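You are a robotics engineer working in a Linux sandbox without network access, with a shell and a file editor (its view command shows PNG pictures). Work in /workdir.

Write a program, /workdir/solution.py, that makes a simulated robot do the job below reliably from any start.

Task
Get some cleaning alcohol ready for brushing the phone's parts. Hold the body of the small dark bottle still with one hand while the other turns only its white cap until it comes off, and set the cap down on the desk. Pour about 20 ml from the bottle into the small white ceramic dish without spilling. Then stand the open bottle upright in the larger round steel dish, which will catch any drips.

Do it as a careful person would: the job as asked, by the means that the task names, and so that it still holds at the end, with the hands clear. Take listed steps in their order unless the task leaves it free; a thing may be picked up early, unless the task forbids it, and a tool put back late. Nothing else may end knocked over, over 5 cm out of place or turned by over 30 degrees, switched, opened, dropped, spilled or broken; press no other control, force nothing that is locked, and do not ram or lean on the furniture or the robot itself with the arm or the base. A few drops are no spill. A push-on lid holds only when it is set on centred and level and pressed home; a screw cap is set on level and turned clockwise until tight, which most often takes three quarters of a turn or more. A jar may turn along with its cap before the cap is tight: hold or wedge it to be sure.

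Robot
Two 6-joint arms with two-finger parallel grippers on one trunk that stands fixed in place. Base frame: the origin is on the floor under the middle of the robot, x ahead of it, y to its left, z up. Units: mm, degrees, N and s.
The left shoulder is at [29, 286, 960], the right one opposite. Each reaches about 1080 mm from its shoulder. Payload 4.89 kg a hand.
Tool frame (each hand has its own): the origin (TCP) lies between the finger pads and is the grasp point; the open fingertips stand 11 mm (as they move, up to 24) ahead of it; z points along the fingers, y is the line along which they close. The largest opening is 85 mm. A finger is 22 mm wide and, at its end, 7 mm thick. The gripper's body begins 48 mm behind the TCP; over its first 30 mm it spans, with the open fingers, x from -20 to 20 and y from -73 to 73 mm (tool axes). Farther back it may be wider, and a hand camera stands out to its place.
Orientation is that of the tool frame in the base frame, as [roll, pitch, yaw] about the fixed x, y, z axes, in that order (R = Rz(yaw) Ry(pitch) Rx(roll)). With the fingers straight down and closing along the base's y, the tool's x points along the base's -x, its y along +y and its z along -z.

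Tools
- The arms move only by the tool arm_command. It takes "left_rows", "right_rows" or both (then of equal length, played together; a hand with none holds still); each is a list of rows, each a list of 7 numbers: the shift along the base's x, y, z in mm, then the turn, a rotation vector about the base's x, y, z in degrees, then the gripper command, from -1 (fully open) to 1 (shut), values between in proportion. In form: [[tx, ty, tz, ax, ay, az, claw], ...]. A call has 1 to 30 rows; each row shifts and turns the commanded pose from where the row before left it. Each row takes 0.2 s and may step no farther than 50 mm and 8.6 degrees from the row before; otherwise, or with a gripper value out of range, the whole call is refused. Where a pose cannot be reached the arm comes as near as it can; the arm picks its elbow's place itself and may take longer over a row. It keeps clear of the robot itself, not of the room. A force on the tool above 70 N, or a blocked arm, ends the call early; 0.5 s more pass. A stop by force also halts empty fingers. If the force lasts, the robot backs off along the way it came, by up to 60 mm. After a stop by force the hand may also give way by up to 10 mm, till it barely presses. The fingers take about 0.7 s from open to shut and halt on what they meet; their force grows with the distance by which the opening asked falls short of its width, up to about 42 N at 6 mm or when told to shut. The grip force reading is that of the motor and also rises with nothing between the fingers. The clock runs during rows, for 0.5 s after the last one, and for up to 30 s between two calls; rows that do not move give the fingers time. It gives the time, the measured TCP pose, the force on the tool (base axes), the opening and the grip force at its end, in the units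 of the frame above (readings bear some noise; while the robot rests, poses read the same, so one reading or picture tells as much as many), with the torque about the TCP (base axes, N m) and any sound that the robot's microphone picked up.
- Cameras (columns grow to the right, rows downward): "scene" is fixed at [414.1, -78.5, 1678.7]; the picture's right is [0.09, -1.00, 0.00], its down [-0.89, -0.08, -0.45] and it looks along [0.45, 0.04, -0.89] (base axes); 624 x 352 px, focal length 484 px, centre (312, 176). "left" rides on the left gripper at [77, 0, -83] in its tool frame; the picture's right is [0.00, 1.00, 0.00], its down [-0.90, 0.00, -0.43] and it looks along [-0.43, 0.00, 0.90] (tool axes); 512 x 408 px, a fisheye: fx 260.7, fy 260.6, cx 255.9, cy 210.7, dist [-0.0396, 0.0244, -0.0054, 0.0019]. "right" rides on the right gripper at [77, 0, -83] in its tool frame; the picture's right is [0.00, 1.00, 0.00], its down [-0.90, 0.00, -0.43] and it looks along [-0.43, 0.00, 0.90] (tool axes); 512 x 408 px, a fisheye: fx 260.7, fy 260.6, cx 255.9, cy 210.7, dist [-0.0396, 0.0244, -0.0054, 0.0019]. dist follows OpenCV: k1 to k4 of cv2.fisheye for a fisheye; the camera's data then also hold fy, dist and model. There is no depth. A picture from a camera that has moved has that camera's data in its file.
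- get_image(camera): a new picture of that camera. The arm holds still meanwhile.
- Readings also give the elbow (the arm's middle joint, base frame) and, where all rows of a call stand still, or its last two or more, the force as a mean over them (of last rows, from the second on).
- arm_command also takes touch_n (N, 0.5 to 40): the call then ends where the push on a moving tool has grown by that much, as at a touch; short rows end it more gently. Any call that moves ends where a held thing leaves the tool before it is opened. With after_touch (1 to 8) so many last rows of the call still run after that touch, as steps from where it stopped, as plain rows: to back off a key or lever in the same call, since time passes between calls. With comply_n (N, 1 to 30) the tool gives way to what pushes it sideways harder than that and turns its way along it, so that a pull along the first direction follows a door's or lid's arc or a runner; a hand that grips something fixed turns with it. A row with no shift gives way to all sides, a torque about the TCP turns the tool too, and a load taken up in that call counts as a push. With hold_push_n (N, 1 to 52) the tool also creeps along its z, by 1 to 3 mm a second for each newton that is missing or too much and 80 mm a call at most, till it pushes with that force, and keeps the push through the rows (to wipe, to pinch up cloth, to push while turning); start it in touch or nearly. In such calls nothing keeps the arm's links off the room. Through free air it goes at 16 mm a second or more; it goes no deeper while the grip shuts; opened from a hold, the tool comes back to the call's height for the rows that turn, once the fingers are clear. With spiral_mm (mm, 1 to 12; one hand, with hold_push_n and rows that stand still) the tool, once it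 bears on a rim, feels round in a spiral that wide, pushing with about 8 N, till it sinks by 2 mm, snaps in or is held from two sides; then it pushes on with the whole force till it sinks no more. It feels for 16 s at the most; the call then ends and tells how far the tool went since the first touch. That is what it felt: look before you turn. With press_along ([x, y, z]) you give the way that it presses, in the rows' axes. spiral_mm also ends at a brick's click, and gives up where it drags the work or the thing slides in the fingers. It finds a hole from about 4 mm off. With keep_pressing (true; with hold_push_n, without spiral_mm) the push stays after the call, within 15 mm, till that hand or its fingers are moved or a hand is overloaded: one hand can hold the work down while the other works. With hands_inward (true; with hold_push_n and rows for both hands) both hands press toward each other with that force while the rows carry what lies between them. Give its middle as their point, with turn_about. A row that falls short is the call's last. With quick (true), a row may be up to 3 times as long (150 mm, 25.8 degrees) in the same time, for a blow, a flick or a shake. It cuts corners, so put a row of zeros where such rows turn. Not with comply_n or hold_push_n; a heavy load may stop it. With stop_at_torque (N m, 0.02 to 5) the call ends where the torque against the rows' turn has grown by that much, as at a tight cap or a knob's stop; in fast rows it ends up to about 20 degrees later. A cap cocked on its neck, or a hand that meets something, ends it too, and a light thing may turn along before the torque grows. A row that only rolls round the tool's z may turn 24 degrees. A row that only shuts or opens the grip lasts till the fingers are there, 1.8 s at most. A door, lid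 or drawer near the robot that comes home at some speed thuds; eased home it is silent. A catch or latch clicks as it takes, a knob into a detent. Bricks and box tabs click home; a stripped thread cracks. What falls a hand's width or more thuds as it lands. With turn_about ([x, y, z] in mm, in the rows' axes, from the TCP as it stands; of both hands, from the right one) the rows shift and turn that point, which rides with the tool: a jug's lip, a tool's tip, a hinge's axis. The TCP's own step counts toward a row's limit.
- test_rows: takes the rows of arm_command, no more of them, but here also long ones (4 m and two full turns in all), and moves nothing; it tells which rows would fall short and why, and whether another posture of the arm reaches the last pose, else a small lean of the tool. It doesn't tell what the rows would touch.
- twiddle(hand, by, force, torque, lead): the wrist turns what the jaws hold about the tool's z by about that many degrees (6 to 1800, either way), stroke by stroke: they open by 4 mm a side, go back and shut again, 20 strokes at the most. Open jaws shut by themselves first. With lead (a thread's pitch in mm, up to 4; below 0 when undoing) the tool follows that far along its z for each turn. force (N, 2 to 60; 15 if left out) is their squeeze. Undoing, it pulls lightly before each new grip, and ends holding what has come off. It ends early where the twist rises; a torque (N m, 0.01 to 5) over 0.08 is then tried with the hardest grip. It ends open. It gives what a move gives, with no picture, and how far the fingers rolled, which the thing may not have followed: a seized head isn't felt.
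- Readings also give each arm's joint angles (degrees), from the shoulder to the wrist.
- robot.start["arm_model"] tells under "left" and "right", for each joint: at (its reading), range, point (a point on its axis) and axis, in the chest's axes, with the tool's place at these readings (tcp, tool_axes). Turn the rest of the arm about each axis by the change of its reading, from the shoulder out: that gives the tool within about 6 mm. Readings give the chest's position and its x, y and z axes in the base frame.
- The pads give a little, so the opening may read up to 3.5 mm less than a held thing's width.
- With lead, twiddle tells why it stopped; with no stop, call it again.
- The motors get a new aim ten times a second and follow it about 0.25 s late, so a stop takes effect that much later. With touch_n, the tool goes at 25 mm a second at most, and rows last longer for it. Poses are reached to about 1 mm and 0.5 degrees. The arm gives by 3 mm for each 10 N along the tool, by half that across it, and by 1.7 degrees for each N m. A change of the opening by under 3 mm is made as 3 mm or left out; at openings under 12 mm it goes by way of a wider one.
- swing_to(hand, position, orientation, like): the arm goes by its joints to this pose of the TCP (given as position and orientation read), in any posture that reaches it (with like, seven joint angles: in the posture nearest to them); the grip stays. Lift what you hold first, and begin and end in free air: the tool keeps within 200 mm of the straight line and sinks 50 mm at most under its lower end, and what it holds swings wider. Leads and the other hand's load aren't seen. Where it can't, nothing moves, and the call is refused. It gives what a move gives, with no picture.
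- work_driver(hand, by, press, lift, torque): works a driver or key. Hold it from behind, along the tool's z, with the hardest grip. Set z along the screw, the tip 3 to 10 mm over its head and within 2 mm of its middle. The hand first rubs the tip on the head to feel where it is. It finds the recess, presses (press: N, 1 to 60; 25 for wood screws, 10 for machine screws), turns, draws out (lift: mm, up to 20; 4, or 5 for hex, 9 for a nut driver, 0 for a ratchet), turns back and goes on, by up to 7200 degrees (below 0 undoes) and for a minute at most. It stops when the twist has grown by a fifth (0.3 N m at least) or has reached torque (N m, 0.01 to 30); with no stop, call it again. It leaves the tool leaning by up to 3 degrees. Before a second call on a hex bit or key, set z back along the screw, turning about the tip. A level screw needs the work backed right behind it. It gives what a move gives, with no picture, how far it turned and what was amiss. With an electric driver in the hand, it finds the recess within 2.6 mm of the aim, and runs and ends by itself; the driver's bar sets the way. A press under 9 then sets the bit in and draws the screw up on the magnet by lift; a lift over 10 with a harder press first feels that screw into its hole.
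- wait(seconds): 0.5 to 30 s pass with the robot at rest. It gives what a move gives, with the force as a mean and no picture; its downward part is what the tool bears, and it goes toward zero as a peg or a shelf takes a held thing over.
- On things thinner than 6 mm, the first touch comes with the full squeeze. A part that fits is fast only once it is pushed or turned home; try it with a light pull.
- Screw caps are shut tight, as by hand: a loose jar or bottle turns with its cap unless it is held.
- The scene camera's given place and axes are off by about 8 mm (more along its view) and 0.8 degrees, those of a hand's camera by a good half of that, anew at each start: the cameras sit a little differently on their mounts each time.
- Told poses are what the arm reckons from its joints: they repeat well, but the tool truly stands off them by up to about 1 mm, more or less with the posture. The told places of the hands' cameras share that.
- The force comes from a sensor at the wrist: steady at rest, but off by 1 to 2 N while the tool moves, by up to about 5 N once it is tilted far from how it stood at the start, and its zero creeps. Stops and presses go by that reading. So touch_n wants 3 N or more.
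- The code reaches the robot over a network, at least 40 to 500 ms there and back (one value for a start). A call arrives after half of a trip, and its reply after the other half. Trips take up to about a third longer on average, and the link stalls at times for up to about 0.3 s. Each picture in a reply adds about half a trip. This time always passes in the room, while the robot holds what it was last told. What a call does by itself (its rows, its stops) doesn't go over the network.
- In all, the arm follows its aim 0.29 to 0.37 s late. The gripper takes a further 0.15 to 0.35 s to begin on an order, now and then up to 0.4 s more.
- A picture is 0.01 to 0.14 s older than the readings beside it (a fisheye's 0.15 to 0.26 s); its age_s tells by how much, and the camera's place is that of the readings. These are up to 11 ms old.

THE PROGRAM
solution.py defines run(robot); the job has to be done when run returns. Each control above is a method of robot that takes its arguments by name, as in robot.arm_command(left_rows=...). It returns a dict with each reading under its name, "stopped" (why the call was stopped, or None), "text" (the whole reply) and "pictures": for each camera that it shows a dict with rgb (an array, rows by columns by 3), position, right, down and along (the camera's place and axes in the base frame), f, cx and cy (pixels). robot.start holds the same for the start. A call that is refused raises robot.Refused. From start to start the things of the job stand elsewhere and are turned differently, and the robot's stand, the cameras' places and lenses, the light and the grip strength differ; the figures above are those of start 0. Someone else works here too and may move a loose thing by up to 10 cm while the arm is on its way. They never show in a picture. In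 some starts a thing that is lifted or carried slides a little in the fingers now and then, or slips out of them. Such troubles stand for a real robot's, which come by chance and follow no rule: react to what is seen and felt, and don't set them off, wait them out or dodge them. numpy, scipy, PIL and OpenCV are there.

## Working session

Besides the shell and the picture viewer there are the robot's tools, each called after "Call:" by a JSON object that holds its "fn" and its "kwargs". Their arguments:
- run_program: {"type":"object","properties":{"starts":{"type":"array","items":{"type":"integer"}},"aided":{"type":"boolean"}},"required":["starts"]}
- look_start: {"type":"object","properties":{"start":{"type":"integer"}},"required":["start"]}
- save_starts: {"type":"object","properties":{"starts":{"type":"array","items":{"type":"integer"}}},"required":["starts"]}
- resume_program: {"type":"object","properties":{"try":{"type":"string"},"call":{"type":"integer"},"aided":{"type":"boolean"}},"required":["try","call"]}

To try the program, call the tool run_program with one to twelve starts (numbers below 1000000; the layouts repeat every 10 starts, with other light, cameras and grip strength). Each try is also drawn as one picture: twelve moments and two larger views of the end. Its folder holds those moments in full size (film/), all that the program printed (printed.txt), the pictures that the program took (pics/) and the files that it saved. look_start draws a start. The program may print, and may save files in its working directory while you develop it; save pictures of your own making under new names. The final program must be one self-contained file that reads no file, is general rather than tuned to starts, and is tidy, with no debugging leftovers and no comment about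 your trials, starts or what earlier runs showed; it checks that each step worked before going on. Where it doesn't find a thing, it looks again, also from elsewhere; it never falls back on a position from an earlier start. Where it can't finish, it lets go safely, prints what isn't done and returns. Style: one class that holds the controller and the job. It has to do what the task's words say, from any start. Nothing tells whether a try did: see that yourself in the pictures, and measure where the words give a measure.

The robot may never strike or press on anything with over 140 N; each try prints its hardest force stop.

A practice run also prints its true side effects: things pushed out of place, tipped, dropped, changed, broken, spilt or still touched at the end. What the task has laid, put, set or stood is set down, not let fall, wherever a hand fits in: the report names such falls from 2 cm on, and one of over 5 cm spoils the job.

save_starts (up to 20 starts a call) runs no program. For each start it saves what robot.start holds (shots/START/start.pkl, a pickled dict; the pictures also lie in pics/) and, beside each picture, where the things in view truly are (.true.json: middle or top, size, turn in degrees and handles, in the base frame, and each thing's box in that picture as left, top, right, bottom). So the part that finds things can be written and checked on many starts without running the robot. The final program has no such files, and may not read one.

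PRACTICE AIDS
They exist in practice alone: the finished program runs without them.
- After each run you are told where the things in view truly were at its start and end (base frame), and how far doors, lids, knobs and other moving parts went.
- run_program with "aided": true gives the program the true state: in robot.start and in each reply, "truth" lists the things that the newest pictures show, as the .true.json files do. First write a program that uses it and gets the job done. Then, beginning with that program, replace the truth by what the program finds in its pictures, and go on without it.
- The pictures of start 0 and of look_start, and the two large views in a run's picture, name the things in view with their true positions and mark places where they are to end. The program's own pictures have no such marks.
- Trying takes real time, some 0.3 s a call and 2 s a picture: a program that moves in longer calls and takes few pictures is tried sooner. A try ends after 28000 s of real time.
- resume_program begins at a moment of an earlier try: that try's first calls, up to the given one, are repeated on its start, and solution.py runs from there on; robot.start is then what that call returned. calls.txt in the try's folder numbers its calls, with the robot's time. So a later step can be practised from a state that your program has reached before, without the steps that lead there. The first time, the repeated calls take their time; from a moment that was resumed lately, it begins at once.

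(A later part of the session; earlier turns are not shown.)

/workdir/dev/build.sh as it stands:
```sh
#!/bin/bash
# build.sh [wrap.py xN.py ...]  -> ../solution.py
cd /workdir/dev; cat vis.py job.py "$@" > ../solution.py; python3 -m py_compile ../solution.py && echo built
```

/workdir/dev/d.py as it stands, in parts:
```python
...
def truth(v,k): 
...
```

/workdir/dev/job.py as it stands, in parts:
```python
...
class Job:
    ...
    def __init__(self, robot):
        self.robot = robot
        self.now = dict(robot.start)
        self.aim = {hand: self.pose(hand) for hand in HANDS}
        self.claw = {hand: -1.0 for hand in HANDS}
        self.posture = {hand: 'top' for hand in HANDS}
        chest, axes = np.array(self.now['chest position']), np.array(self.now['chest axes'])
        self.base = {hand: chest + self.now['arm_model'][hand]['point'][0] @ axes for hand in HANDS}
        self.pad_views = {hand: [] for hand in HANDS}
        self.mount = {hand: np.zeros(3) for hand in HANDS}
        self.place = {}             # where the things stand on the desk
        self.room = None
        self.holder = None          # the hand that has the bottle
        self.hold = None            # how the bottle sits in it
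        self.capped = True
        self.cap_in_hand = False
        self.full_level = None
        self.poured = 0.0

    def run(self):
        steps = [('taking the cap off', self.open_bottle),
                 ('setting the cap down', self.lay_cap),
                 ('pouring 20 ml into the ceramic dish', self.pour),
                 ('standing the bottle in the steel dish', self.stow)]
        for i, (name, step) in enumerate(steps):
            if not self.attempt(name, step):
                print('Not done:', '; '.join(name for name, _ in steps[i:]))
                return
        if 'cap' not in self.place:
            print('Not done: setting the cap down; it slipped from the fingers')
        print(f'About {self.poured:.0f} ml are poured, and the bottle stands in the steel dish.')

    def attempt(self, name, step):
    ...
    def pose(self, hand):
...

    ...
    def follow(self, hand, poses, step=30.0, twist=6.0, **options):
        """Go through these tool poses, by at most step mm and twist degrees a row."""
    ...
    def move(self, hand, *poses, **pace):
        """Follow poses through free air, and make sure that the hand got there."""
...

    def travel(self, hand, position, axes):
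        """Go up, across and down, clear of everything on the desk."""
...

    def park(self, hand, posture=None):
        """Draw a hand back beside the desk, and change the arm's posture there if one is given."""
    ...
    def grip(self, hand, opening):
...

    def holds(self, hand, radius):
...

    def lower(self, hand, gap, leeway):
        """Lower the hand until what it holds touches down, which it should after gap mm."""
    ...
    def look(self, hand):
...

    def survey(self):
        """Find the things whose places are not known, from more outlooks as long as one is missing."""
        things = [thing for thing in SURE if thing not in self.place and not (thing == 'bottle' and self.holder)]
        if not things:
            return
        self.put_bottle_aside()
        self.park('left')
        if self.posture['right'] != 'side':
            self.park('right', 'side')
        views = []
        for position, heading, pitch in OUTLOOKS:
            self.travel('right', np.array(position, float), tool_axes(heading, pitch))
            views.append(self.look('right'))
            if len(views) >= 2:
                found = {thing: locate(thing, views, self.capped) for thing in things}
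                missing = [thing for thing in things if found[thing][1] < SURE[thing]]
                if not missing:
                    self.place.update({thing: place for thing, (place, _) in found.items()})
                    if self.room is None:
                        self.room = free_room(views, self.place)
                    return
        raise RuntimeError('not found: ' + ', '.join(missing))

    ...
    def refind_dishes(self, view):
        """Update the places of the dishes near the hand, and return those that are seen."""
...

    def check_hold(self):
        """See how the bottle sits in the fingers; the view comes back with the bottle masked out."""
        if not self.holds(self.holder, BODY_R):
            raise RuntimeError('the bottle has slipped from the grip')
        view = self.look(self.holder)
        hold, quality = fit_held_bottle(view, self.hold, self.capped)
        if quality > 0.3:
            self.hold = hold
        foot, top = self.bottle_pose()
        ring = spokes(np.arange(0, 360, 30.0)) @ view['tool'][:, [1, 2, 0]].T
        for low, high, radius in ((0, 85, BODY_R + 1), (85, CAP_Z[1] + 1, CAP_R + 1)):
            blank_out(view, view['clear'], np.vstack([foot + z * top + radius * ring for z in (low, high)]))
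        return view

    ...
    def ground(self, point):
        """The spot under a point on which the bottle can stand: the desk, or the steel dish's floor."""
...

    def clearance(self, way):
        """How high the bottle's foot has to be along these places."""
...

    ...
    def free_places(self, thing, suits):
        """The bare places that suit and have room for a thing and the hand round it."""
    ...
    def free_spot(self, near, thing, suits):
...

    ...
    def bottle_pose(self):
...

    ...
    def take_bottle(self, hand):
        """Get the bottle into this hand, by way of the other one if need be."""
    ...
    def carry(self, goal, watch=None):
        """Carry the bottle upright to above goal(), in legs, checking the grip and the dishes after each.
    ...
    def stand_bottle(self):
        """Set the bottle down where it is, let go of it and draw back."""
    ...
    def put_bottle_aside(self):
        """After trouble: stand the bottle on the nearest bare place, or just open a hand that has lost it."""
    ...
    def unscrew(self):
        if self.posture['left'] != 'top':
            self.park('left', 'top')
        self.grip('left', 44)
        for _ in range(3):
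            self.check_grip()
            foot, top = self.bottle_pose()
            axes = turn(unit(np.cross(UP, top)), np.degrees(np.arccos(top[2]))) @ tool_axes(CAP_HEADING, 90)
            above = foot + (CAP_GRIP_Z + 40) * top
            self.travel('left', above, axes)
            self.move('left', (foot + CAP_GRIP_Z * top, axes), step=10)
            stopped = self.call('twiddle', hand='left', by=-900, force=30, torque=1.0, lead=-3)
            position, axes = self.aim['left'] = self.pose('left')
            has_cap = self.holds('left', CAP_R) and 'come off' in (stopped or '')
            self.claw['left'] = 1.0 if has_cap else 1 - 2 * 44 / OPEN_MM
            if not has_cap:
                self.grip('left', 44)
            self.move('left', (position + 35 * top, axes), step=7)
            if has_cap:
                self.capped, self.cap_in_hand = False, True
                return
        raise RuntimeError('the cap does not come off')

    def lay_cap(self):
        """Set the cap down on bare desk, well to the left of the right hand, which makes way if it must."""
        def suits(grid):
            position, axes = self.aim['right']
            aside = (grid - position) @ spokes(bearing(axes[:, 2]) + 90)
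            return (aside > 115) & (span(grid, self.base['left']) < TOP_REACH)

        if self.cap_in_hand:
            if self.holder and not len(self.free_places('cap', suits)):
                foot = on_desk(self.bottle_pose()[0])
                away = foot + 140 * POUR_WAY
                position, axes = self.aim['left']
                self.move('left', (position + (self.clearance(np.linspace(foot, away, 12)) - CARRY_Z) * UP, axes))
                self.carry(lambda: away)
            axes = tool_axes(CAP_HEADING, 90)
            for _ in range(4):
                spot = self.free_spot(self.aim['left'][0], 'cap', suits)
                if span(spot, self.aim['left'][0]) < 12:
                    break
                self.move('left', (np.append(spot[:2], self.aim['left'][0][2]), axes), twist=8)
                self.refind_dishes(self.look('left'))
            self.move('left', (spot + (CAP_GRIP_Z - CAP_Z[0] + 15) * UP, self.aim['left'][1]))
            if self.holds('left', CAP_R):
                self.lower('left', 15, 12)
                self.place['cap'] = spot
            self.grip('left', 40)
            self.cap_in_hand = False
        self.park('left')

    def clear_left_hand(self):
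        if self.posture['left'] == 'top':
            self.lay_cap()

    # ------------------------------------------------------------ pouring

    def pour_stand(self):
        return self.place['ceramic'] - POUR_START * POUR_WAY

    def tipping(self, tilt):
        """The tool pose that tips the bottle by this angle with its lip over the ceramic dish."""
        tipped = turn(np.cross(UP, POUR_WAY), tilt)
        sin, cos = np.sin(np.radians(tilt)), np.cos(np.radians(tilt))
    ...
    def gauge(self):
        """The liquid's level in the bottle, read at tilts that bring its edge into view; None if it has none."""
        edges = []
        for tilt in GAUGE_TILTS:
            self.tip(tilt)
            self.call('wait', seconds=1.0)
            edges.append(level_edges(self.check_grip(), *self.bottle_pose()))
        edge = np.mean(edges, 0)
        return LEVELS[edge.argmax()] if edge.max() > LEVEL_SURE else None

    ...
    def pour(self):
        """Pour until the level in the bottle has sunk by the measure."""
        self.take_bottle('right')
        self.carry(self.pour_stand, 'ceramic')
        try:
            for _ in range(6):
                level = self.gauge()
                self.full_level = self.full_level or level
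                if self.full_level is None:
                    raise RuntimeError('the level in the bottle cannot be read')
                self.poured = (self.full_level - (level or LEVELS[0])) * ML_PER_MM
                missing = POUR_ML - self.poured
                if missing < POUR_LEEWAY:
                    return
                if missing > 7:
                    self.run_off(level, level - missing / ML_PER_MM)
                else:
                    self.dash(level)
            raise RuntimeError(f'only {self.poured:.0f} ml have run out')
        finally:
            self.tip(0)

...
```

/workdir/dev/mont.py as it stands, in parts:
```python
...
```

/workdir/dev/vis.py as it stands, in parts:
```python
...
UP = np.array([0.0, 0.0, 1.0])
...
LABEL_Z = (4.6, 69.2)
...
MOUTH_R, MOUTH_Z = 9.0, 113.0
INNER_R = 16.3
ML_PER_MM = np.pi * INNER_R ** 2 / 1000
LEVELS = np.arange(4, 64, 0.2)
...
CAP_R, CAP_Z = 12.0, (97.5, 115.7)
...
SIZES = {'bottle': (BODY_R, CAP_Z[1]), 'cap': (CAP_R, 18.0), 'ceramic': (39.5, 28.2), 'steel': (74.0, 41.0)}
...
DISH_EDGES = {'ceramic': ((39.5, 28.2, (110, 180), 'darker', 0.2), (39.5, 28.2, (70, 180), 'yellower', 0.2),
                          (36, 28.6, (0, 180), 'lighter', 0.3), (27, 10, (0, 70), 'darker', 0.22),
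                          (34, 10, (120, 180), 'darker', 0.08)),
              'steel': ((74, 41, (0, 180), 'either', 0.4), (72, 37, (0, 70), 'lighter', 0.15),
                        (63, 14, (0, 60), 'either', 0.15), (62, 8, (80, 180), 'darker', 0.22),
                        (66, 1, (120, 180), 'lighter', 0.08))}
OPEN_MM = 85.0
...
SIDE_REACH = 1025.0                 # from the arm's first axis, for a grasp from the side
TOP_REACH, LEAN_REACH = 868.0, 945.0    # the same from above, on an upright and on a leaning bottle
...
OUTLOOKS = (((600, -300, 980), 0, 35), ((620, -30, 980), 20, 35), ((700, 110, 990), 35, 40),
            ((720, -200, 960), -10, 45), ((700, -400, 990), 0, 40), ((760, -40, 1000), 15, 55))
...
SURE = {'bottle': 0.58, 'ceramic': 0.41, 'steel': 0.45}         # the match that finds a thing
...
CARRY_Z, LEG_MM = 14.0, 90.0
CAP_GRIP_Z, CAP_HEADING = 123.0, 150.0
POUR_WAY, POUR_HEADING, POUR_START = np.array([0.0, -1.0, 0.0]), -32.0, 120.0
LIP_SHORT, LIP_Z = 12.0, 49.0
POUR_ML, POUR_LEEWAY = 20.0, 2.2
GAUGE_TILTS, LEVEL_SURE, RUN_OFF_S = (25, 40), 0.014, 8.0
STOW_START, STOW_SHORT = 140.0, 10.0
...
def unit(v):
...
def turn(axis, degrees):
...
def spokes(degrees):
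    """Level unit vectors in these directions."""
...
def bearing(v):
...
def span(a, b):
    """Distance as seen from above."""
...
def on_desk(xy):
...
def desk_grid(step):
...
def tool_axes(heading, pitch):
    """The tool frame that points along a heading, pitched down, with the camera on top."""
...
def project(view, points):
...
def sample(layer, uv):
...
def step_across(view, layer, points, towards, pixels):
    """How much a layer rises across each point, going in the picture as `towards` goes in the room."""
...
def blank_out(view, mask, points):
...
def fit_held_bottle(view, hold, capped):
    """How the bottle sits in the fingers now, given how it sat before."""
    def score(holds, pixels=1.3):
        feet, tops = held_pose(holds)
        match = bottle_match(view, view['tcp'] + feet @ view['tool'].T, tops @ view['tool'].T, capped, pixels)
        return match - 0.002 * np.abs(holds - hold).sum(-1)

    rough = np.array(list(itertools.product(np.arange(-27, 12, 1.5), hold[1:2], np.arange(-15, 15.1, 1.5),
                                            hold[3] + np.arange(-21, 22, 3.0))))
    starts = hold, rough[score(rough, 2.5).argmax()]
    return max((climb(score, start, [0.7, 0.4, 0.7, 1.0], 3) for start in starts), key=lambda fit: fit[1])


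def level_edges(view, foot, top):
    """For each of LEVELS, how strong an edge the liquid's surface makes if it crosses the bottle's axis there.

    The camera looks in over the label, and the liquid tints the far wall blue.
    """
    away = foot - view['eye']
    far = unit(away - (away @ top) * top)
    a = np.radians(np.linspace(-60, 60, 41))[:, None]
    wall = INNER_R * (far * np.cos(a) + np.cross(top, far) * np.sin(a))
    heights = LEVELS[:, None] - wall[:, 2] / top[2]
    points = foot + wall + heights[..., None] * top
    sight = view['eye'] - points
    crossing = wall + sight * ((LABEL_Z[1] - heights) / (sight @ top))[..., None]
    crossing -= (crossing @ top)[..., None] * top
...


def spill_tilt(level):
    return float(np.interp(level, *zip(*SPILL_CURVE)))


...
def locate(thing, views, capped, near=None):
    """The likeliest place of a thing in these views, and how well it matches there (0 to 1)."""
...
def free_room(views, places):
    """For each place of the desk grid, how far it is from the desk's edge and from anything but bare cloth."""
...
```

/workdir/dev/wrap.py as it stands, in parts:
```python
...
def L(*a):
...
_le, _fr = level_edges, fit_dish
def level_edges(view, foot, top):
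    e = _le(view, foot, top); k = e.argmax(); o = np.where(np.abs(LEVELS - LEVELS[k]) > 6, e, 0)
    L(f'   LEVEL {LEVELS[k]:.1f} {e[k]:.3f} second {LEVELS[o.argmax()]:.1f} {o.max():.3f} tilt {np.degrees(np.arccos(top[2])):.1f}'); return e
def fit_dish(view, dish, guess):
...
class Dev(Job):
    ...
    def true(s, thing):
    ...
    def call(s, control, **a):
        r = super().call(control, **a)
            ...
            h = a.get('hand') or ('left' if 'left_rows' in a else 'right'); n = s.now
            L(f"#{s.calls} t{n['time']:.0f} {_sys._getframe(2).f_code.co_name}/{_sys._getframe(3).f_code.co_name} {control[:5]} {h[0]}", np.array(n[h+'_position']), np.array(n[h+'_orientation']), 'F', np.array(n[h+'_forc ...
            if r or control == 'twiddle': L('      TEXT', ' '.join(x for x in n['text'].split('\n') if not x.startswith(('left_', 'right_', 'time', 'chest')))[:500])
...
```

```bash
cd /workdir/dev; cp job.py job_old2.py; cp vis.py vis_old3.py; python3 - <<'E'
import re
v=open('vis.py').read(); j=open('job.py').read()
def sub(s,a,b):
    assert s.count(a)==1,(s.count(a),a); return s.replace(a,b)

# held fit: a jump needs a clearly better match
v=sub(v,'''    """How the bottle sits in the fingers now, given how it sat before."""
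''','''    """How the bottle sits in the fingers now; a slide from how it sat before needs a clearly better match."""
''')
v=sub(v,'''        return match - 0.002 * np.abs(holds - hold).sum(-1)
''','''        slide = np.abs(holds - hold).sum(-1)
        return match - 0.002 * slide - 0.15 * (slide > 6)
''')
j=sub(j,"if quality > 0.3:\n            self.hold = hold","if quality > 0.2:\n            self.hold = hold")

# level gauge
v=sub(v,"INNER_R = 16.3\n","INNER_R, INNER_FLOOR = 16.3, 2.0\n")
a=v.index('def level_edges'); b=v.index('def spill_tilt')
v=v[:a]+'''def surface_heights(tilt_cos):
    """Where the liquid's surface crosses the axis of a tipped bottle, for each of LEVELS in the upright one."""
    across = np.linspace(-1, 1, 41)
    heights = np.arange(-40, 70, 0.5)
    depths = heights[:, None] - INNER_FLOOR + across * INNER_R * np.sqrt(1 / tilt_cos ** 2 - 1)
    levels = INNER_FLOOR + np.average(np.maximum(depths, 0), axis=1, weights=np.sqrt(1 - across ** 2))
    return np.interp(LEVELS, levels, heights)


def level_edges(view, foot, top):
    """For each of LEVELS, the summed strength of the edge that the liquid would make, and how many points show.

    The camera looks in over the label, and the liquid tints the far wall blue.
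    """
    away = foot - view['eye']
    far = unit(away - (away @ top) * top)
    a = np.radians(np.linspace(-60, 60, 41))[:, None]
    wall = INNER_R * (far * np.cos(a) + np.cross(top, far) * np.sin(a))
    heights = surface_heights(top[2])[:, None] - wall[:, 2] / top[2]
    points = foot + wall + heights[..., None] * top
    sight = view['eye'] - points
    crossing = wall + sight * ((LABEL_Z[1] - heights) / (sight @ top))[..., None]
    crossing -= (crossing @ top)[..., None] * top
    seen = (np.linalg.norm(crossing, axis=-1) < INNER_R - 1) & (heights > 4) & (heights < 60)
    rise, _ = step_across(view, 'tint', points, -top, 2.0)
    return (rise * seen).sum(1), seen.sum(1)


'''+v[b:]
v=sub(v,"GAUGE_TILTS, LEVEL_SURE, RUN_OFF_S = (25, 40), 0.014, 8.0","GAUGE_TILTS, LEVEL_SURE, RUN_OFF_S = (25, 42, 60), 0.014, 8.0")
j=sub(j,'''        edge = np.mean(edges, 0)
''','''        strength, count = np.sum(edges, 0)
        edge = strength / np.maximum(count, 24)
''')

# the cap
v+='''

def new_spot(before, after, things):
    """Where something small has turned up between two sets of views from the same outlooks, and how plainly.

    The things, given as pairs of name and place, are left out.
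    """
    radius, height = SIZES['cap']
    grid = desk_grid(1.0) + height / 2 * UP
    changes, witnesses = 0, 0
    for old, new in zip(before, after):
        old = dict(old, eye=old['position'] + new['eye'] - new['position'])
        clear = new['clear'].copy()
        for thing, place in things:
            ring = place + (SIZES[thing][0] + 5) * spokes(np.arange(0, 360, 20.0))
            blank_out(new, clear, np.vstack([ring, ring + (SIZES[thing][1] + 5) * UP]))
        was, now = (sample(view['grey'], project(view, grid)) for view in (old, new))
        seen = (sample(clear, project(new, grid)) > 0.9) & (span(grid, new['eye']) < 600)
        now -= cv2.blur((now - was) * seen, (61, 61)) / (cv2.blur(np.float32(seen), (61, 61)) + 1e-3)
        near = np.ones((3, 3))
        change = np.maximum(now - cv2.dilate(was, near), cv2.erode(was, near) - now)
        changes = changes + np.sqrt(cv2.GaussianBlur(np.clip(change, 0, 0.15) * seen, (0, 0), radius * 0.6))
        witnesses = witnesses + seen
    score = changes / np.maximum(witnesses, 1.3)
    best = np.unravel_index(score.argmax(), score.shape)
    return on_desk(grid[best]), score[best]
'''
v=sub(v,"CAP_GRIP_Z, CAP_HEADING = 123.0, 150.0\n","CAP_GRIP_Z, CAP_HEADING = 123.0, 150.0\nCAP_SURE, CAP_BERTH = 0.12, 140.0\n")
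j=sub(j,"        self.room = None\n","        self.room = None\n        self.first_views = []\n")
j=sub(j,'''        self.put_bottle_aside()
        self.park('left')
        if self.posture['right'] != 'side':
            self.park('right', 'side')
        views = []
        for position, heading, pitch in OUTLOOKS:
            self.travel('right', np.array(position, float), tool_axes(heading, pitch))
            views.append(self.look('right'))
            if len(views) >= 2:
                found = {thing: locate(thing, views, self.capped) for thing in things}
                missing = [thing for thing in things if found[thing][1] < SURE[thing]]
                if not missing:
                    self.place.update({thing: place for thing, (place, _) in found.items()})
                    if self.room is None:
                        self.room = free_room(views, self.place)
                    return
''','''        for views in self.look_round():
            found = {thing: locate(thing, views, self.capped) for thing in things}
            missing = [thing for thing in things if found[thing][1] < SURE[thing]]
            if not missing:
                self.place.update({thing: place for thing, (place, _) in found.items()})
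                if self.room is None:
                    self.room = free_room(views, self.place)
                    self.first_views, self.first_place = views, dict(self.place)
                return
''')
j=sub(j,'''    def survey(self):
''','''    def look_round(self):
        """Free the right hand and take it from outlook to outlook; yields its views from the third on."""
        self.put_bottle_aside()
        self.park('left')
        if self.posture['right'] != 'side':
            self.park('right', 'side')
        views = []
        for position, heading, pitch in OUTLOOKS:
            self.travel('right', np.array(position, float), tool_axes(heading, pitch))
            views.append(self.look('right'))
            if len(views) >= 3:
                yield views

    def survey(self):
''')
j=sub(j,"        self.first_views = []\n","        self.first_views, self.first_place = [], {}\n")
j=sub(j,'''            has_cap = self.holds('left', CAP_R) and 'come off' in (stopped or '')
            self.claw['left'] = 1.0 if has_cap else 1 - 2 * 44 / OPEN_MM
            if not has_cap:
                self.grip('left', 44)
            self.move('left', (position + 35 * top, axes), step=7)
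            if has_cap:
                self.capped, self.cap_in_hand = False, True
                return
''','''            if self.holds('left', CAP_R) and 'come off' in (stopped or ''):
                self.capped, self.cap_in_hand, self.claw['left'] = False, True, 1.0
            else:
                self.grip('left', 44)
            self.move('left', (position + 35 * top, axes), step=7)
            if self.capped:
                view = self.look('right')
                self.capped = max((True, False), key=lambda capped: fit_held_bottle(view, self.hold, capped)[1])
            if not self.capped:
                return
''')
a=j.index('    def lay_cap'); b=j.index('    # ------------------------------------------------------------ pouring')
j=j[:a]+'''    def holds_cap(self):
        """Whether the left fingers have the cap, by its sides or by its ends."""
        return self.cap_in_hand and 13 < self.now['left_opening'] < 31

    def settle_cap(self):
        if 'cap' not in self.place and not self.cap_in_hand:
            self.fetch_cap()
        self.lay_cap()
        if 'cap' not in self.place:
            raise RuntimeError('the cap has slipped from the fingers')

    def lay_cap(self):
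        """Set the cap down on bare desk, well clear of the bottle and the right hand, which makes way if it must."""
        def suits(grid):
            position, axes = self.aim['right']
            if self.holder:
                apart = (grid - position) @ spokes(bearing(axes[:, 2]) + 90) > 115
            else:
                apart = span(grid, self.place['bottle']) > CAP_BERTH - 15
            return apart & (span(grid, self.base['left']) < TOP_REACH)

        if self.holds_cap():
            if self.holder and not len(self.free_places('cap', suits)):
                foot = on_desk(self.bottle_pose()[0])
                away = foot + 140 * POUR_WAY
                position, axes = self.aim['left']
                self.move('left', (position + (self.clearance(np.linspace(foot, away, 12)) - CARRY_Z) * UP, axes))
                self.carry(lambda: away)
            axes = tool_axes(CAP_HEADING, 90)
            for _ in range(4):
                spot = self.free_spot(self.aim['left'][0], 'cap', suits)
                if span(spot, self.aim['left'][0]) < 12:
                    break
                self.move('left', (np.append(spot[:2], self.aim['left'][0][2]), axes), twist=8)
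                self.refind_dishes(self.look('left'))
            self.move('left', (spot + (CAP_GRIP_Z - CAP_Z[0] + 15) * UP, self.aim['left'][1]))
            self.lower('left', 15, 12)
            if self.holds_cap():
                self.place['cap'] = spot
        if self.cap_in_hand:
            self.grip('left', 40)
            self.cap_in_hand = False
        self.park('left')

    def fetch_cap(self):
        """Find a dropped cap by what has changed on the desk since the start, and pick it up from above."""
        views = next(self.look_round())
        bottles = [('bottle', places['bottle']) for places in (self.first_place, self.place)]
        cap, plainness = new_spot(self.first_views, views, bottles)
        if plainness < CAP_SURE:
            raise RuntimeError('the dropped cap is not to be seen')
        if span(cap, self.base['left']) > TOP_REACH:
            raise RuntimeError('the dropped cap lies beyond the left arm')
        if span(cap, self.place['bottle']) < CAP_BERTH:
            self.take_bottle('right')
            start = self.bottle_pose()[0]
            self.carry(lambda: self.free_spot(start, 'bottle', lambda grid: (span(grid, cap) > CAP_BERTH + 10)
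                                              & (span(grid, self.base['right']) < SIDE_REACH - 20)))
            self.stand_bottle()
        self.park('right')
        headings = np.arange(105, 271, 15.0)
        fingers = cap + np.array([30, -30])[:, None, None] * spokes(headings + 90)
        gaps = [np.abs(span(fingers, self.place[dish]) - SIZES[dish][0]) for dish in DISH_EDGES]
        axes = tool_axes(headings[(np.min(gaps, (0, 1)).clip(max=25) - np.abs(headings - 150) / 50).argmax()], 90)
        grasp = self.ground(cap) + (CAP_GRIP_Z - CAP_Z[0]) * UP
        self.grip('left', 52)
        self.travel('left', grasp + 60 * UP, axes)
        self.look('left')
        if self.follow('left', [(grasp, axes)], step=4, touch_n=4):
            position = self.pose('left')[0]
            self.move('left', (position + 2 * UP, axes))
            if position[2] > grasp[2] + 14:
                raise RuntimeError('the fingers have no room beside the dropped cap')
        self.grip('left', 0)
        self.cap_in_hand = True
        self.move('left', (self.aim['left'][0] + 50 * UP, axes), step=12)

    def clear_left_hand(self):
        if self.posture['left'] == 'top':
            self.lay_cap()

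'''+j[b:]
j=sub(j,"('setting the cap down', self.lay_cap)","('setting the cap down', self.settle_cap)")
j=sub(j,'''            if not self.attempt(name, step):
                print('Not done:', '; '.join(name for name, _ in steps[i:]))
                return
        if 'cap' not in self.place:
            print('Not done: setting the cap down; it slipped from the fingers')
        print(f'About {self.poured:.0f} ml are poured, and the bottle stands in the steel dish.')
''','''            if self.attempt(name, step):
                print('Done:', name)
            elif step == self.settle_cap:       # the rest does not depend on it
                print('Not done:', name)
            else:
                print('Not done:', '; '.join(name for name, _ in steps[i:]))
                return
''')
j=sub(j,'''                self.poured = (self.full_level - (level or LEVELS[0])) * ML_PER_MM
                missing = POUR_ML - self.poured
                if missing < POUR_LEEWAY:
                    return
''','''                if level is None:
                    print('The level has sunk out of sight, so the amount poured is not checked.')
                    return
                self.poured = (self.full_level - level) * ML_PER_MM
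                missing = POUR_ML - self.poured
                if missing < POUR_LEEWAY:
                    print(f'The level has sunk by {self.poured:.1f} ml.')
                    return
''')
open('vis.py','w').write(v); open('job.py','w').write(j)
w=open('wrap.py').read()
w=sub(w,'''    e = _le(view, foot, top); k = e.argmax(); o = np.where(np.abs(LEVELS - LEVELS[k]) > 6, e, 0)
    L(f'   LEVEL {LEVELS[k]:.1f} {e[k]:.3f} second {LEVELS[o.argmax()]:.1f} {o.max():.3f} tilt {np.degrees(np.arccos(top[2])):.1f}'); return e''','''    r = _le(view, foot, top); e = r[0] / np.maximum(r[1], 12); k = e.argmax(); o = np.where(np.abs(LEVELS - LEVELS[k]) > 6, e, 0)
    L(f'   LEVEL {LEVELS[k]:.1f} {e[k]:.3f} n {r[1][k]} second {LEVELS[o.argmax()]:.1f} {o.max():.3f} tilt {np.degrees(np.arccos(top[2])):.1f}'); return r
_ns = new_spot
def new_spot(a, b, c):
    r = _ns(a, b, c); T = Dev.me.true('cap'); L('   CAPSPOT', r[0][:2], f'{r[1]:.3f}', '' if T is None else f"err {(r[0]-T)[:2]} {Dev.me.truth['bottle cap']}"); return r''')
w=w.replace("n.get('sound') or n.get('sounds') or ''","s.last.get('heard') or ''")
open('wrap.py','w').write(w)
E
cat > x3.py <<'E'
# inject a cap drop, and stop after the cap step
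_mv = Dev.move
def _move(s, hand, *poses, **pace):
    if hand == 'left' and _sys._getframe(1).f_code.co_name == 'lay_cap' and not getattr(s, 'dropped', 0) and poses[-1][0][2] < 800:
        s.dropped = 1; p, a = s.aim['left']; rng = np.random.default_rng(int(s.now['time'] * 1000))
        q = np.array([p[0] + rng.uniform(0, 25), p[1] + rng.uniform(-10, 10), rng.uniform(820, 900)]); a = turn(unit(np.append(rng.normal(size=2), 0)), rng.uniform(3, 9)) @ a
        s.follow('left', [(q, a)]); s.grip('left', 40); s.grip('left', 0); L('INJECT DROP', q)
        raise RuntimeError('injected drop')
    return _mv(s, hand, *poses, **pace)
Dev.move = _move
Dev.pour = lambda s: None
Dev.stow = lambda s: None
ATTEMPTS = 3
E
./build.sh wrap.py x3.py
```

```text
built
```

Call:
{"fn": "run_program", "kwargs": {"starts": [100,101,102,103,105,107,108,109], "aided": true}}

```text
start 100: the program ran to its end; ended at 187 s after 106 calls; force stops 0; side effects: alcohol bottle/cap on the floor; picture: runs/016_start100/film.png
truly, at the start (base frame, mm): alcohol bottle middle [841.0, -53.0, 806.0], turned 113.0 degrees; small wash dish middle [782.0, -264.0, 765.0], turned -15.0 degrees; steel parts dish middle [825.0, 181.0, 771.0], turned 18.0 degrees; bottle cap middle [841.0, -53.0, 857.0], turned 113.0 degrees
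truly, at the end (base frame, mm): alcohol bottle middle [920.0, -11.0, 806.0], turned 106.0 degrees; small wash dish middle [782.0, -264.0, 765.0], turned -15.0 degrees; steel parts dish middle [825.0, 181.0, 771.0], turned 18.0 degrees; new phone battery middle [850.0, -650.0, 753.0], turned -78.0 degrees
truly, parts that move: curved tweezers leg turns from 0 (shut) to 6 (open) degrees: -0 at the start, -0 to -0 on the way, -0 at the end; screwdriver swivel turns from 0 (shut) to 360 (open) degrees: 0 at the start, 0 to 0 on the way, 0 at the end; long volume key slides from 0 (shut) to 1 (open) mm: -0 at the start, -0 to -0 on the way, -0 at the end; phone power key slides from 0 (shut) to 1 (open) mm: -0 at the start, -0 to -0 on the way, -0 at the end
Done: taking the cap off
Trouble in setting the cap down: injected drop
Trouble in setting the cap down: the cap has slipped from the fingers
Trouble in setting the cap down: the dropped cap lies beyond the left arm
Not done: setting the cap down
Done: pouring 20 ml into the ceramic dish
Done: standing the bottle in the steel dish

start 101: the program ran to its end; ended at 130 s after 76 calls; force stops 0; side effects: none; picture: runs/016_start101/film.png
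truly, at the start (base frame, mm): alcohol bottle middle [860.0, -130.0, 806.0], turned 110.0 degrees; small wash dish middle [839.0, -331.0, 765.0], turned -82.0 degrees; steel parts dish middle [879.0, 324.0, 771.0], turned -174.0 degrees; bottle cap middle [860.0, -130.0, 857.0], turned 110.0 degrees
truly, at the end (base frame, mm): alcohol bottle middle [837.0, -108.0, 806.0], turned 112.0 degrees; small wash dish middle [839.0, -331.0, 765.0], turned -82.0 degrees; steel parts dish middle [879.0, 324.0, 771.0], turned -174.0 degrees
truly, parts that move: curved tweezers leg turns from 0 (shut) to 6 (open) degrees: -0 at the start, -0 to -0 on the way, -0 at the end; screwdriver swivel turns from 0 (shut) to 360 (open) degrees: 0 at the start, 0 to 0 on the way, 0 at the end; charger switch slides from 0 (shut) to 14 (open) mm: 0 at the start, 0 to 0 on the way, 0 at the end; straight tweezers leg turns from 0 (shut) to 8 (open) degrees: -0 at the start, -0 to -0 on the way, -0 at the end
Done: taking the cap off
Trouble in setting the cap down: injected drop
Trouble in setting the cap down: the dropped cap lies beyond the left arm
Trouble in setting the cap down: the dropped cap lies beyond the left arm
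Not done: setting the cap down
Done: pouring 20 ml into the ceramic dish
Done: standing the bottle in the steel dish

start 102: the program ran to its end; ended at 175 s after 89 calls; force stops 0; side effects: none; picture: runs/016_start102/film.png
truly, at the start (base frame, mm): alcohol bottle middle [762.0, -42.0, 806.0], turned -130.0 degrees; small wash dish middle [826.0, -213.0, 765.0], turned 60.0 degrees; steel parts dish middle [819.0, 242.0, 771.0], turned -75.0 degrees; bottle cap middle [762.0, -42.0, 857.0], turned -130.0 degrees; black board cover middle [954.0, 130.0, 752.0], turned 159.0 degrees; old phone battery middle [970.0, 200.0, 753.0], turned -16.0 degrees; speaker module middle [971.0, 165.0, 757.0], turned 26.0 degrees
truly, at the end (base frame, mm): alcohol bottle middle [786.0, -57.0, 806.0], turned -138.0 degrees; small wash dish middle [826.0, -213.0, 765.0], turned 60.0 degrees; steel parts dish middle [819.0, 242.0, 771.0], turned -75.0 degrees; bottle cap middle [788.0, 91.0, 759.0], turned 48.0 degrees; new phone battery middle [850.0, -650.0, 753.0], turned -78.0 degrees
truly, parts that move: curved tweezers leg turns from 0 (shut) to 6 (open) degrees: -0 at the start, -0 to -0 on the way, -0 at the end; screwdriver swivel turns from 0 (shut) to 360 (open) degrees: 0 at the start, 0 to 0 on the way, 0 at the end; long volume key slides from 0 (shut) to 1 (open) mm: -0 at the start, -0 to -0 on the way, -0 at the end
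Done: taking the cap off
Trouble in setting the cap down: injected drop
Done: setting the cap down
Done: pouring 20 ml into the ceramic dish
Done: standing the bottle in the steel dish

start 103: the program ran to its end; ended at 132 s after 76 calls; force stops 0; side effects: none; picture: runs/016_start103/film.png
truly, at the start (base frame, mm): alcohol bottle middle [841.0, -153.0, 806.0], turned -39.0 degrees; small wash dish middle [858.0, -343.0, 765.0], turned 96.0 degrees; steel parts dish middle [871.0, 64.0, 771.0], turned 112.0 degrees; bottle cap middle [841.0, -153.0, 857.0], turned -39.0 degrees
truly, at the end (base frame, mm): alcohol bottle middle [833.0, -112.0, 806.0], turned -36.0 degrees; small wash dish middle [858.0, -343.0, 765.0], turned 96.0 degrees; steel parts dish middle [871.0, 64.0, 771.0], turned 112.0 degrees
truly, parts that move: curved tweezers leg turns from 0 (shut) to 6 (open) degrees: -0 at the start, -0 to -0 on the way, -0 at the end; screwdriver swivel turns from 0 (shut) to 360 (open) degrees: 0 at the start, 0 to 0 on the way, 0 at the end
Done: taking the cap off
Trouble in setting the cap down: injected drop
Trouble in setting the cap down: the dropped cap lies beyond the left arm
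Trouble in setting the cap down: the dropped cap lies beyond the left arm
Not done: setting the cap down
Done: pouring 20 ml into the ceramic dish
Done: standing the bottle in the steel dish

start 105: the program ran to its end; ended at 256 s after 130 calls; force stops 0; side effects: none; picture: runs/016_start105/film.png
truly, at the start (base frame, mm): alcohol bottle middle [820.0, 22.0, 806.0], turned -78.0 degrees; small wash dish middle [751.0, -277.0, 765.0], turned 71.0 degrees; steel parts dish middle [776.0, 228.0, 771.0], turned 84.0 degrees; bottle cap middle [820.0, 22.0, 857.0], turned -78.0 degrees; old phone battery middle [920.0, 150.0, 753.0], turned -16.0 degrees; speaker module middle [921.0, 116.0, 757.0], turned 26.0 degrees; black board cover middle [904.0, 80.0, 752.0], turned 159.0 degrees
truly, at the end (base frame, mm): alcohol bottle middle [816.0, -121.0, 806.0], turned -85.0 degrees; small wash dish middle [751.0, -277.0, 765.0], turned 71.0 degrees; steel parts dish middle [776.0, 228.0, 771.0], turned 84.0 degrees; curved tweezers middle [921.0, -380.0, 758.0], turned 138.0 degrees; customer phone middle [810.0, 660.0, 754.0], turned -78.0 degrees; curved tweezers leg middle [930.0, -379.0, 756.0], turned to -0.0 degrees (shut 0.0, open 6.0); metal spudger middle [931.0, -330.0, 754.0], turned -158.0 degrees; charger switch middle [925.0, -549.0, 770.0], slid to 0.0 (shut 0.0, open 14.0); blue double brush middle [938.0, -303.0, 759.0], turned -63.0 degrees
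truly, parts that move: curved tweezers leg turns from 0 (shut) to 6 (open) degrees: -0 at the start, -0 to -0 on the way, -0 at the end; charger switch slides from 0 (shut) to 14 (open) mm: 0 at the start, 0 to 0 on the way, 0 at the end; screwdriver swivel turns from 0 (shut) to 360 (open) degrees: 0 at the start, 0 to 0 on the way, 0 at the end; long volume key slides from 0 (shut) to 1 (open) mm: -0 at the start, -0 to -0 on the way, -0 at the end; phone power key slides from 0 (shut) to 1 (open) mm: -0 at the start, -0 to -0 on the way, -0 at the end
Done: taking the cap off
Trouble in setting the cap down: injected drop
Trouble in setting the cap down: the cap has slipped from the fingers
Trouble in setting the cap down: the cap has slipped from the fingers
Not done: setting the cap down
Done: pouring 20 ml into the ceramic dish
Done: standing the bottle in the steel dish

start 107: the program ran to its end; ended at 226 s after 142 calls; force stops 0; side effects: none; picture: runs/016_start107/film.png
truly, at the start (base frame, mm): alcohol bottle middle [902.0, 218.0, 806.0], turned 113.0 degrees; small wash dish middle [882.0, -239.0, 765.0], turned 100.0 degrees; steel parts dish middle [866.0, 340.0, 771.0], turned 82.0 degrees; bottle cap middle [902.0, 218.0, 857.0], turned 113.0 degrees
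truly, at the end (base frame, mm): alcohol bottle middle [955.0, 32.0, 806.0], turned 102.0 degrees; small wash dish middle [882.0, -239.0, 765.0], turned 100.0 degrees; steel parts dish middle [866.0, 340.0, 771.0], turned 82.0 degrees; bottle cap middle [857.0, 166.0, 759.0], turned 112.0 degrees
truly, parts that move: screwdriver swivel turns from 0 (shut) to 360 (open) degrees: 0 at the start, 0 to 0 on the way, 0 at the end; long volume key slides from 0 (shut) to 1 (open) mm: -0 at the start, -0 to -0 on the way, -0 at the end; phone power key slides from 0 (shut) to 1 (open) mm: -0 at the start, -0 to -0 on the way, -0 at the end; curved tweezers leg turns from 0 (shut) to 6 (open) degrees: -0 at the start, -0 to -0 on the way, -0 at the end
Done: taking the cap off
Trouble in setting the cap down: the bottle has slid too far in the fingers
Trouble in letting go: injected drop
Trouble in setting the cap down: the cap has slipped from the fingers
Trouble in setting the cap down: the dropped cap lies beyond the left arm
Not done: setting the cap down
Done: pouring 20 ml into the ceramic dish
Done: standing the bottle in the steel dish

start 108: the program ran to its end; ended at 124 s after 65 calls; force stops 0; side effects: none; picture: runs/016_start108/film.png
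truly, at the start (base frame, mm): alcohol bottle middle [770.0, 90.0, 806.0], turned -60.0 degrees; small wash dish middle [817.0, -170.0, 765.0], turned -164.0 degrees; steel parts dish middle [825.0, 283.0, 771.0], turned -104.0 degrees; bottle cap middle [770.0, 90.0, 857.0], turned -60.0 degrees; old phone battery middle [970.0, 250.0, 753.0], turned -16.0 degrees; speaker module middle [971.0, 215.0, 757.0], turned 26.0 degrees; black board cover middle [954.0, 180.0, 752.0], turned 159.0 degrees
truly, at the end (base frame, mm): alcohol bottle middle [770.0, 91.0, 806.0], turned -60.0 degrees; small wash dish middle [817.0, -170.0, 765.0], turned -164.0 degrees; steel parts dish middle [825.0, 283.0, 771.0], turned -104.0 degrees; bottle cap middle [914.0, 399.0, 759.0], turned 57.0 degrees; new phone battery middle [850.0, -600.0, 753.0], turned -78.0 degrees
truly, parts that move: curved tweezers leg turns from 0 (shut) to 6 (open) degrees: -0 at the start, -0 to -0 on the way, -0 at the end; screwdriver swivel turns from 0 (shut) to 360 (open) degrees: 0 at the start, 0 to 0 on the way, 0 at the end; long volume key slides from 0 (shut) to 1 (open) mm: -0 at the start, -0 to -0 on the way, -0 at the end; phone power key slides from 0 (shut) to 1 (open) mm: -0 at the start, -0 to -0 on the way, -0 at the end; third right small parts cabinet drawer slides from 0 (shut) to 125 (open) mm: 0 at the start, 0 to 0 on the way, 0 at the end; bottom right small parts cabinet drawer slides from 0 (shut) to 125 (open) mm: 0 at the start, 0 to 0 on the way, 0 at the end; second right small parts cabinet drawer slides from 0 (shut) to 125 (open) mm: 0 at the start, 0 to 0 on the way, 0 at the end
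Done: taking the cap off
Trouble in setting the cap down: injected drop
Done: setting the cap down
Done: pouring 20 ml into the ceramic dish
Done: standing the bottle in the steel dish

start 109: the program ran to its end; ended at 197 s after 95 calls; force stops 0; side effects: none; picture: runs/016_start109/film.png
truly, at the start (base frame, mm): alcohol bottle middle [843.0, 27.0, 806.0], turned -67.0 degrees; small wash dish middle [778.0, -215.0, 765.0], turned -108.0 degrees; steel parts dish middle [817.0, 234.0, 771.0], turned -93.0 degrees; bottle cap middle [843.0, 27.0, 857.0], turned -67.0 degrees
truly, at the end (base frame, mm): alcohol bottle middle [844.0, -114.0, 806.0], turned -76.0 degrees; small wash dish middle [778.0, -215.0, 765.0], turned -108.0 degrees; steel parts dish middle [817.0, 234.0, 771.0], turned -93.0 degrees
truly, parts that move: curved tweezers leg turns from 0 (shut) to 6 (open) degrees: -0 at the start, -0 to -0 on the way, -0 at the end; screwdriver swivel turns from 0 (shut) to 360 (open) degrees: 0 at the start, 0 to 0 on the way, 0 at the end; long volume key slides from 0 (shut) to 1 (open) mm: -0 at the start, -0 to -0 on the way, -0 at the end; phone power key slides from 0 (shut) to 1 (open) mm: -0 at the start, -0 to -0 on the way, -0 at the end
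Done: taking the cap off
Trouble in setting the cap down: injected drop
Trouble in setting the cap down: the cap has slipped from the fingers
Trouble in setting the cap down: the cap has slipped from the fingers
Not done: setting the cap down
Done: pouring 20 ml into the ceramic dish
Done: standing the bottle in the steel dish
```

```bash
cd /workdir/runs; for d in 016_*; do echo "== $d"; grep -E 'CAPSPOT|INJECT|fetch_cap/|/fetch_cap' $d/log.txt | cut -c1-210 | head -12; done; python3 ../dev/mont.py 3 1 016_start109/v00[123]* $(ls 016_start109/v*settle* 016_start109/v*fetch* 2>/dev/null | head -6); ls 016_start109 | tr '\n' ' '
```

```text
== 016_start100
INJECT DROP [802.7  50.8 852.3]
   CAPSPOT [779. -54.] 0.285 err [ -24. -104.] {'name': 'bottle cap', 'centre': [803.0, 50.0, 836.0], 'size': [24.0, 24.0, 18.0], 'yaw': -68.0, 'tilt': 4, 'foot_top_z': [827.0, 846.0]}
#88 t154 fetch_cap/settle_cap arm_c l [ 590.4  398.2 1020.3] [ 180.    -0.1 -180. ] F [ 0.2  0.1 -0.3] o 51.9 0.1 q [-12   6   0 102 108  90 -12]  
#92 t162 fetch_cap/settle_cap arm_c l [779.1 -53.7 776.5] [180.    0.  150.3] F [ 0.5 -0.5  0.4] o 51.9 0.1 q [ 24  64   0  46 110  90  -5]  
#93 t164 fetch_cap/settle_cap arm_c l [779.1 -53.7 776.6] [180.    0.1 150.3] F [ 0.5 -0.5  0.4] o 0.0 33.2 q [ 24  64   0  46 110  90  -5]  
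   CAPSPOT [888. -12.] 0.481 err [ 85. -62.] {'name': 'bottle cap', 'centre': [803.0, 50.0, 836.0], 'size': [24.0, 24.0, 18.0], 'yaw': -68.0, 'tilt': 4, 'foot_top_z': [827.0, 846.0]}
== 016_start101
INJECT DROP [832.5  29.  844.5]
   CAPSPOT [858. -13.] 0.482 err [ 2. -1.] {'name': 'bottle cap', 'centre': [856.0, -12.0, 759.0], 'size': [24.0, 24.0, 18.0], 'yaw': 129.0, 'tilt': 180, 'foot_top_z': [750.0, 768.0]}
   CAPSPOT [ 820. -136.] 0.485 err [ -36. -124.] {'name': 'bottle cap', 'centre': [856.0, -12.0, 759.0], 'size': [24.0, 24.0, 18.0], 'yaw': 129.0, 'tilt': 180, 'foot_top_z': [750.0, 768.0]}
== 016_start102
INJECT DROP [782.1  94.1 897.7]
   CAPSPOT [771.  94.] 0.344 err [-11.  -1.] {'name': 'bottle cap', 'centre': [782.0, 95.0, 759.0], 'size': [24.0, 24.0, 18.0], 'yaw': 47.0, 'tilt': 0, 'foot_top_z': [750.0, 768.0]}
#79 t152 fetch_cap/settle_cap arm_c l [ 590.2  401.2 1019.9] [180.    0.1 180. ] F [-0.1 -0.3 -0.3] o 52.0 0.1 q [-13   5   0 103 108  90 -13]  
#83 t161 fetch_cap/settle_cap arm_c l [770.8  95.2 774.9] [179.9   0.2 150.2] F [0.  0.3 0.7] o 52.0 0.0 q [ 15  52   0  70 122  90 -15]  
#84 t163 fetch_cap/settle_cap arm_c l [770.8  95.2 775. ] [179.9   0.2 150.2] F [-0.4  0.1  0.5] o 23.2 33.5 q [ 15  52   0  70 122  90 -15]  
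== 016_start103
INJECT DROP [843.  179.3 862.8]
   CAPSPOT [ 803. -115.] 0.442 err [ -67. -267.] {'name': 'bottle cap', 'centre': [870.0, 152.0, 762.0], 'size': [24.0, 24.0, 18.0], 'yaw': 9.0, 'tilt': 90, 'foot_top_z': [745.0, 778.0]}
   CAPSPOT [ 811. -157.] 0.453 err [ -59. -309.] {'name': 'bottle cap', 'centre': [870.0, 152.0, 762.0], 'size': [24.0, 24.0, 18.0], 'yaw': 9.0, 'tilt': 90, 'foot_top_z': [745.0, 778.0]}
== 016_start105
INJECT DROP [744.8 106.4 884.9]
   CAPSPOT [836.  89.] 0.397 err [ 24. -19.] {'name': 'bottle cap', 'centre': [812.0, 108.0, 759.0], 'size': [24.0, 24.0, 18.0], 'yaw': 79.0, 'tilt': 180, 'foot_top_z': [750.0, 768.0]}
#79 t161 fetch_cap/settle_cap arm_c l [ 589.8  400.7 1019.9] [-180.    -0.2  179.8] F [ 0.4 -0.8  0.6] o 52.0 0.1 q [-12   6   0 102 108  90 -13]  
#83 t171 fetch_cap/settle_cap arm_c l [836.1  90.  775.3] [-179.8    0.1  149.9] F [ 0.2 -0.2  0.8] o 52.0 0.2 q [ 14  61   0  52 113  90 -16]  
#84 t173 fetch_cap/settle_cap arm_c l [836.1  90.  775.5] [-179.8    0.1  149.9] F [ 0.2 -0.1  0.9] o 0.0 30.9 q [ 14  61   0  52 113  90 -16]  
   CAPSPOT [790.  26.] 0.573 err [-22. -82.] {'name': 'bottle cap', 'centre': [812.0, 108.0, 759.0], 'size': [24.0, 24.0, 18.0], 'yaw': 79.0, 'tilt': 180, 'foot_top_z': [750.0, 768.0]}
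#122 t236 fetch_cap/settle_cap arm_c l [ 590.   400.5 1019.6] [-179.8   -0.3  179.9] F [0.1 0.  0.2] o 52.0 0.0 q [-13   6   0 102 108  90 -13]  
#126 t246 fetch_cap/settle_cap arm_c l [789.8  26.8 775.3] [-179.8   -0.1  150.1] F [ 0.4 -1.1 -0.2] o 52.0 0.1 q [ 19  59   0  56 114  90 -11]  
#127 t248 fetch_cap/settle_cap arm_c l [789.8  26.8 775.4] [-179.8   -0.1  150. ] F [ 0.2 -1.2 -0.2] o 0.0 34.2 q [ 19  59   0  56 114  90 -11]  
== 016_start107
INJECT DROP [856.6 211.3 873.9]
   CAPSPOT [816.  92.] 0.639 err [-41. -74.] {'name': 'bottle cap', 'centre': [857.0, 166.0, 759.0], 'size': [24.0, 24.0, 18.0], 'yaw': 112.0, 'tilt': 180, 'foot_top_z': [750.0, 768.0]}
#124 t196 fetch_cap/settle_cap arm_c l [ 591.3  399.3 1020.6] [179.9   0.  179.8] F [0.3 0.5 0.1] o 52.1 0.1 q [-12   6   0 102 108  90 -12]  
#128 t203 fetch_cap/settle_cap arm_c l [817.2  91.6 775.2] [179.7   0.  149.9] F [0.  0.1 0.5] o 52.1 0.0 q [ 14  58   0  58 116  90 -16]  
#129 t206 fetch_cap/settle_cap arm_c l [817.2  91.6 775.2] [179.7   0.  149.9] F [-0.2  0.2  0.8] o 0.0 32.4 q [ 14  58   0  58 116  90 -16]  
   CAPSPOT [922.  24.] 0.662 err [  65. -142.] {'name': 'bottle cap', 'centre': [857.0, 166.0, 759.0], 'size': [24.0, 24.0, 18.0], 'yaw': 112.0, 'tilt': 180, 'foot_top_z': [750.0, 768.0]}
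== 016_start108
INJECT DROP [794.1 391.8 895.5]
   CAPSPOT [909. 402.] 0.372 err [-7.  1.] {'name': 'bottle cap', 'centre': [916.0, 401.0, 759.0], 'size': [24.0, 24.0, 18.0], 'yaw': 57.0, 'tilt': 180, 'foot_top_z': [750.0, 768.0]}
#55 t105 fetch_cap/settle_cap arm_c l [ 591.2  400.5 1019.4] [ 179.9    0.1 -179.7] F [ 0.4 -0.2  0. ] o 52.1 0.1 q [-12   6   0 102 108  90 -12]  
#59 t112 fetch_cap/settle_cap arm_c l [910.1 402.4 774.9] [180.    0.1 150.1] F [ 0.3 -0.1  0.4] o 52.1 0.2 q [ -8  62   0  50 112  90 -38]  
#60 t114 fetch_cap/settle_cap arm_c l [910.1 402.4 774.7] [180.    0.1 150.1] F [ 0.5 -0.1  0.6] o 23.5 43.6 q [ -8  62   0  50 112  90 -38]  
== 016_start109
INJECT DROP [839.2  35.2 821.6]
   CAPSPOT [813.  31.] 0.606 err [-73.  27.] {'name': 'bottle cap', 'centre': [886.0, 4.0, 762.0], 'size': [24.0, 24.0, 18.0], 'yaw': -154.0, 'tilt': 90, 'foot_top_z': [748.0, 776.0]}
#68 t139 fetch_cap/settle_cap arm_c l [ 589.3  400.9 1020. ] [ 179.8   -0.1 -179.9] F [-0.1  0.6  0.6] o 52.1 0.1 q [-12   5   0 103 108  90 -12]  
#72 t149 fetch_cap/settle_cap arm_c l [812.6  31.6 775.8] [179.8   0.  150.3] F [-0.1  1.   0.7] o 52.1 0.1 q [ 18  61   0  51 112  90 -11]  
#73 t151 fetch_cap/settle_cap arm_c l [812.6  31.6 776. ] [179.8   0.  150.3] F [-0.2  0.8  0.9] o 0.0 25.9 q [ 18  61   0  51 112  90 -11]  
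   CAPSPOT [812.  29.] 0.605 err [-74.  25.] {'name': 'bottle cap', 'centre': [886.0, 4.0, 762.0], 'size': [24.0, 24.0, 18.0], 'yaw': -154.0, 'tilt': 90, 'foot_top_z': [748.0, 776.0]}
#87 t178 fetch_cap/settle_cap arm_c l [ 589.2  400.6 1019.7] [ 179.7   -0.2 -179.9] F [0.  0.3 0.5] o 52.1 0.1 q [-12   6   0 102 108  90 -12]  
#91 t187 fetch_cap/settle_cap arm_c l [811.5  29.8 775.2] [179.8  -0.1 150.2] F [-0.4  1.4  0.7] o 52.1 0.1 q [ 18  61   0  51 112  90 -11]  
#92 t189 fetch_cap/settle_cap arm_c l [811.5  29.7 775.3] [179.8  -0.1 150.2] F [-0.3  1.6  0.6] o 0.0 27.7 q [ 18  61   0  51 112  90 -11]  
calls.txt film film.png log.txt pics printed.txt solution.py v001_r_survey.pkl v002_r_survey.pkl v003_r_survey.pkl v004_r_take_bottle.pkl v005_r_take_bottle.pkl v006_r_take_bottle.pkl v007_r_grasp.pkl v008_r_unscrew.pkl v009_r_carry.pkl v010_r_carry.pkl v011_r_put_bottle_aside.pkl v012_r_stand_bottle.pkl v013_r_fetch_cap.pkl v014_r_fetch_cap.pkl v015_r_fetch_cap.pkl v016_l_settle_cap.pkl v017_r_fetch_cap.pkl v018_r_fetch_cap.pkl v019_r_fetch_cap.pkl v020_l_settle_cap.pkl 
```

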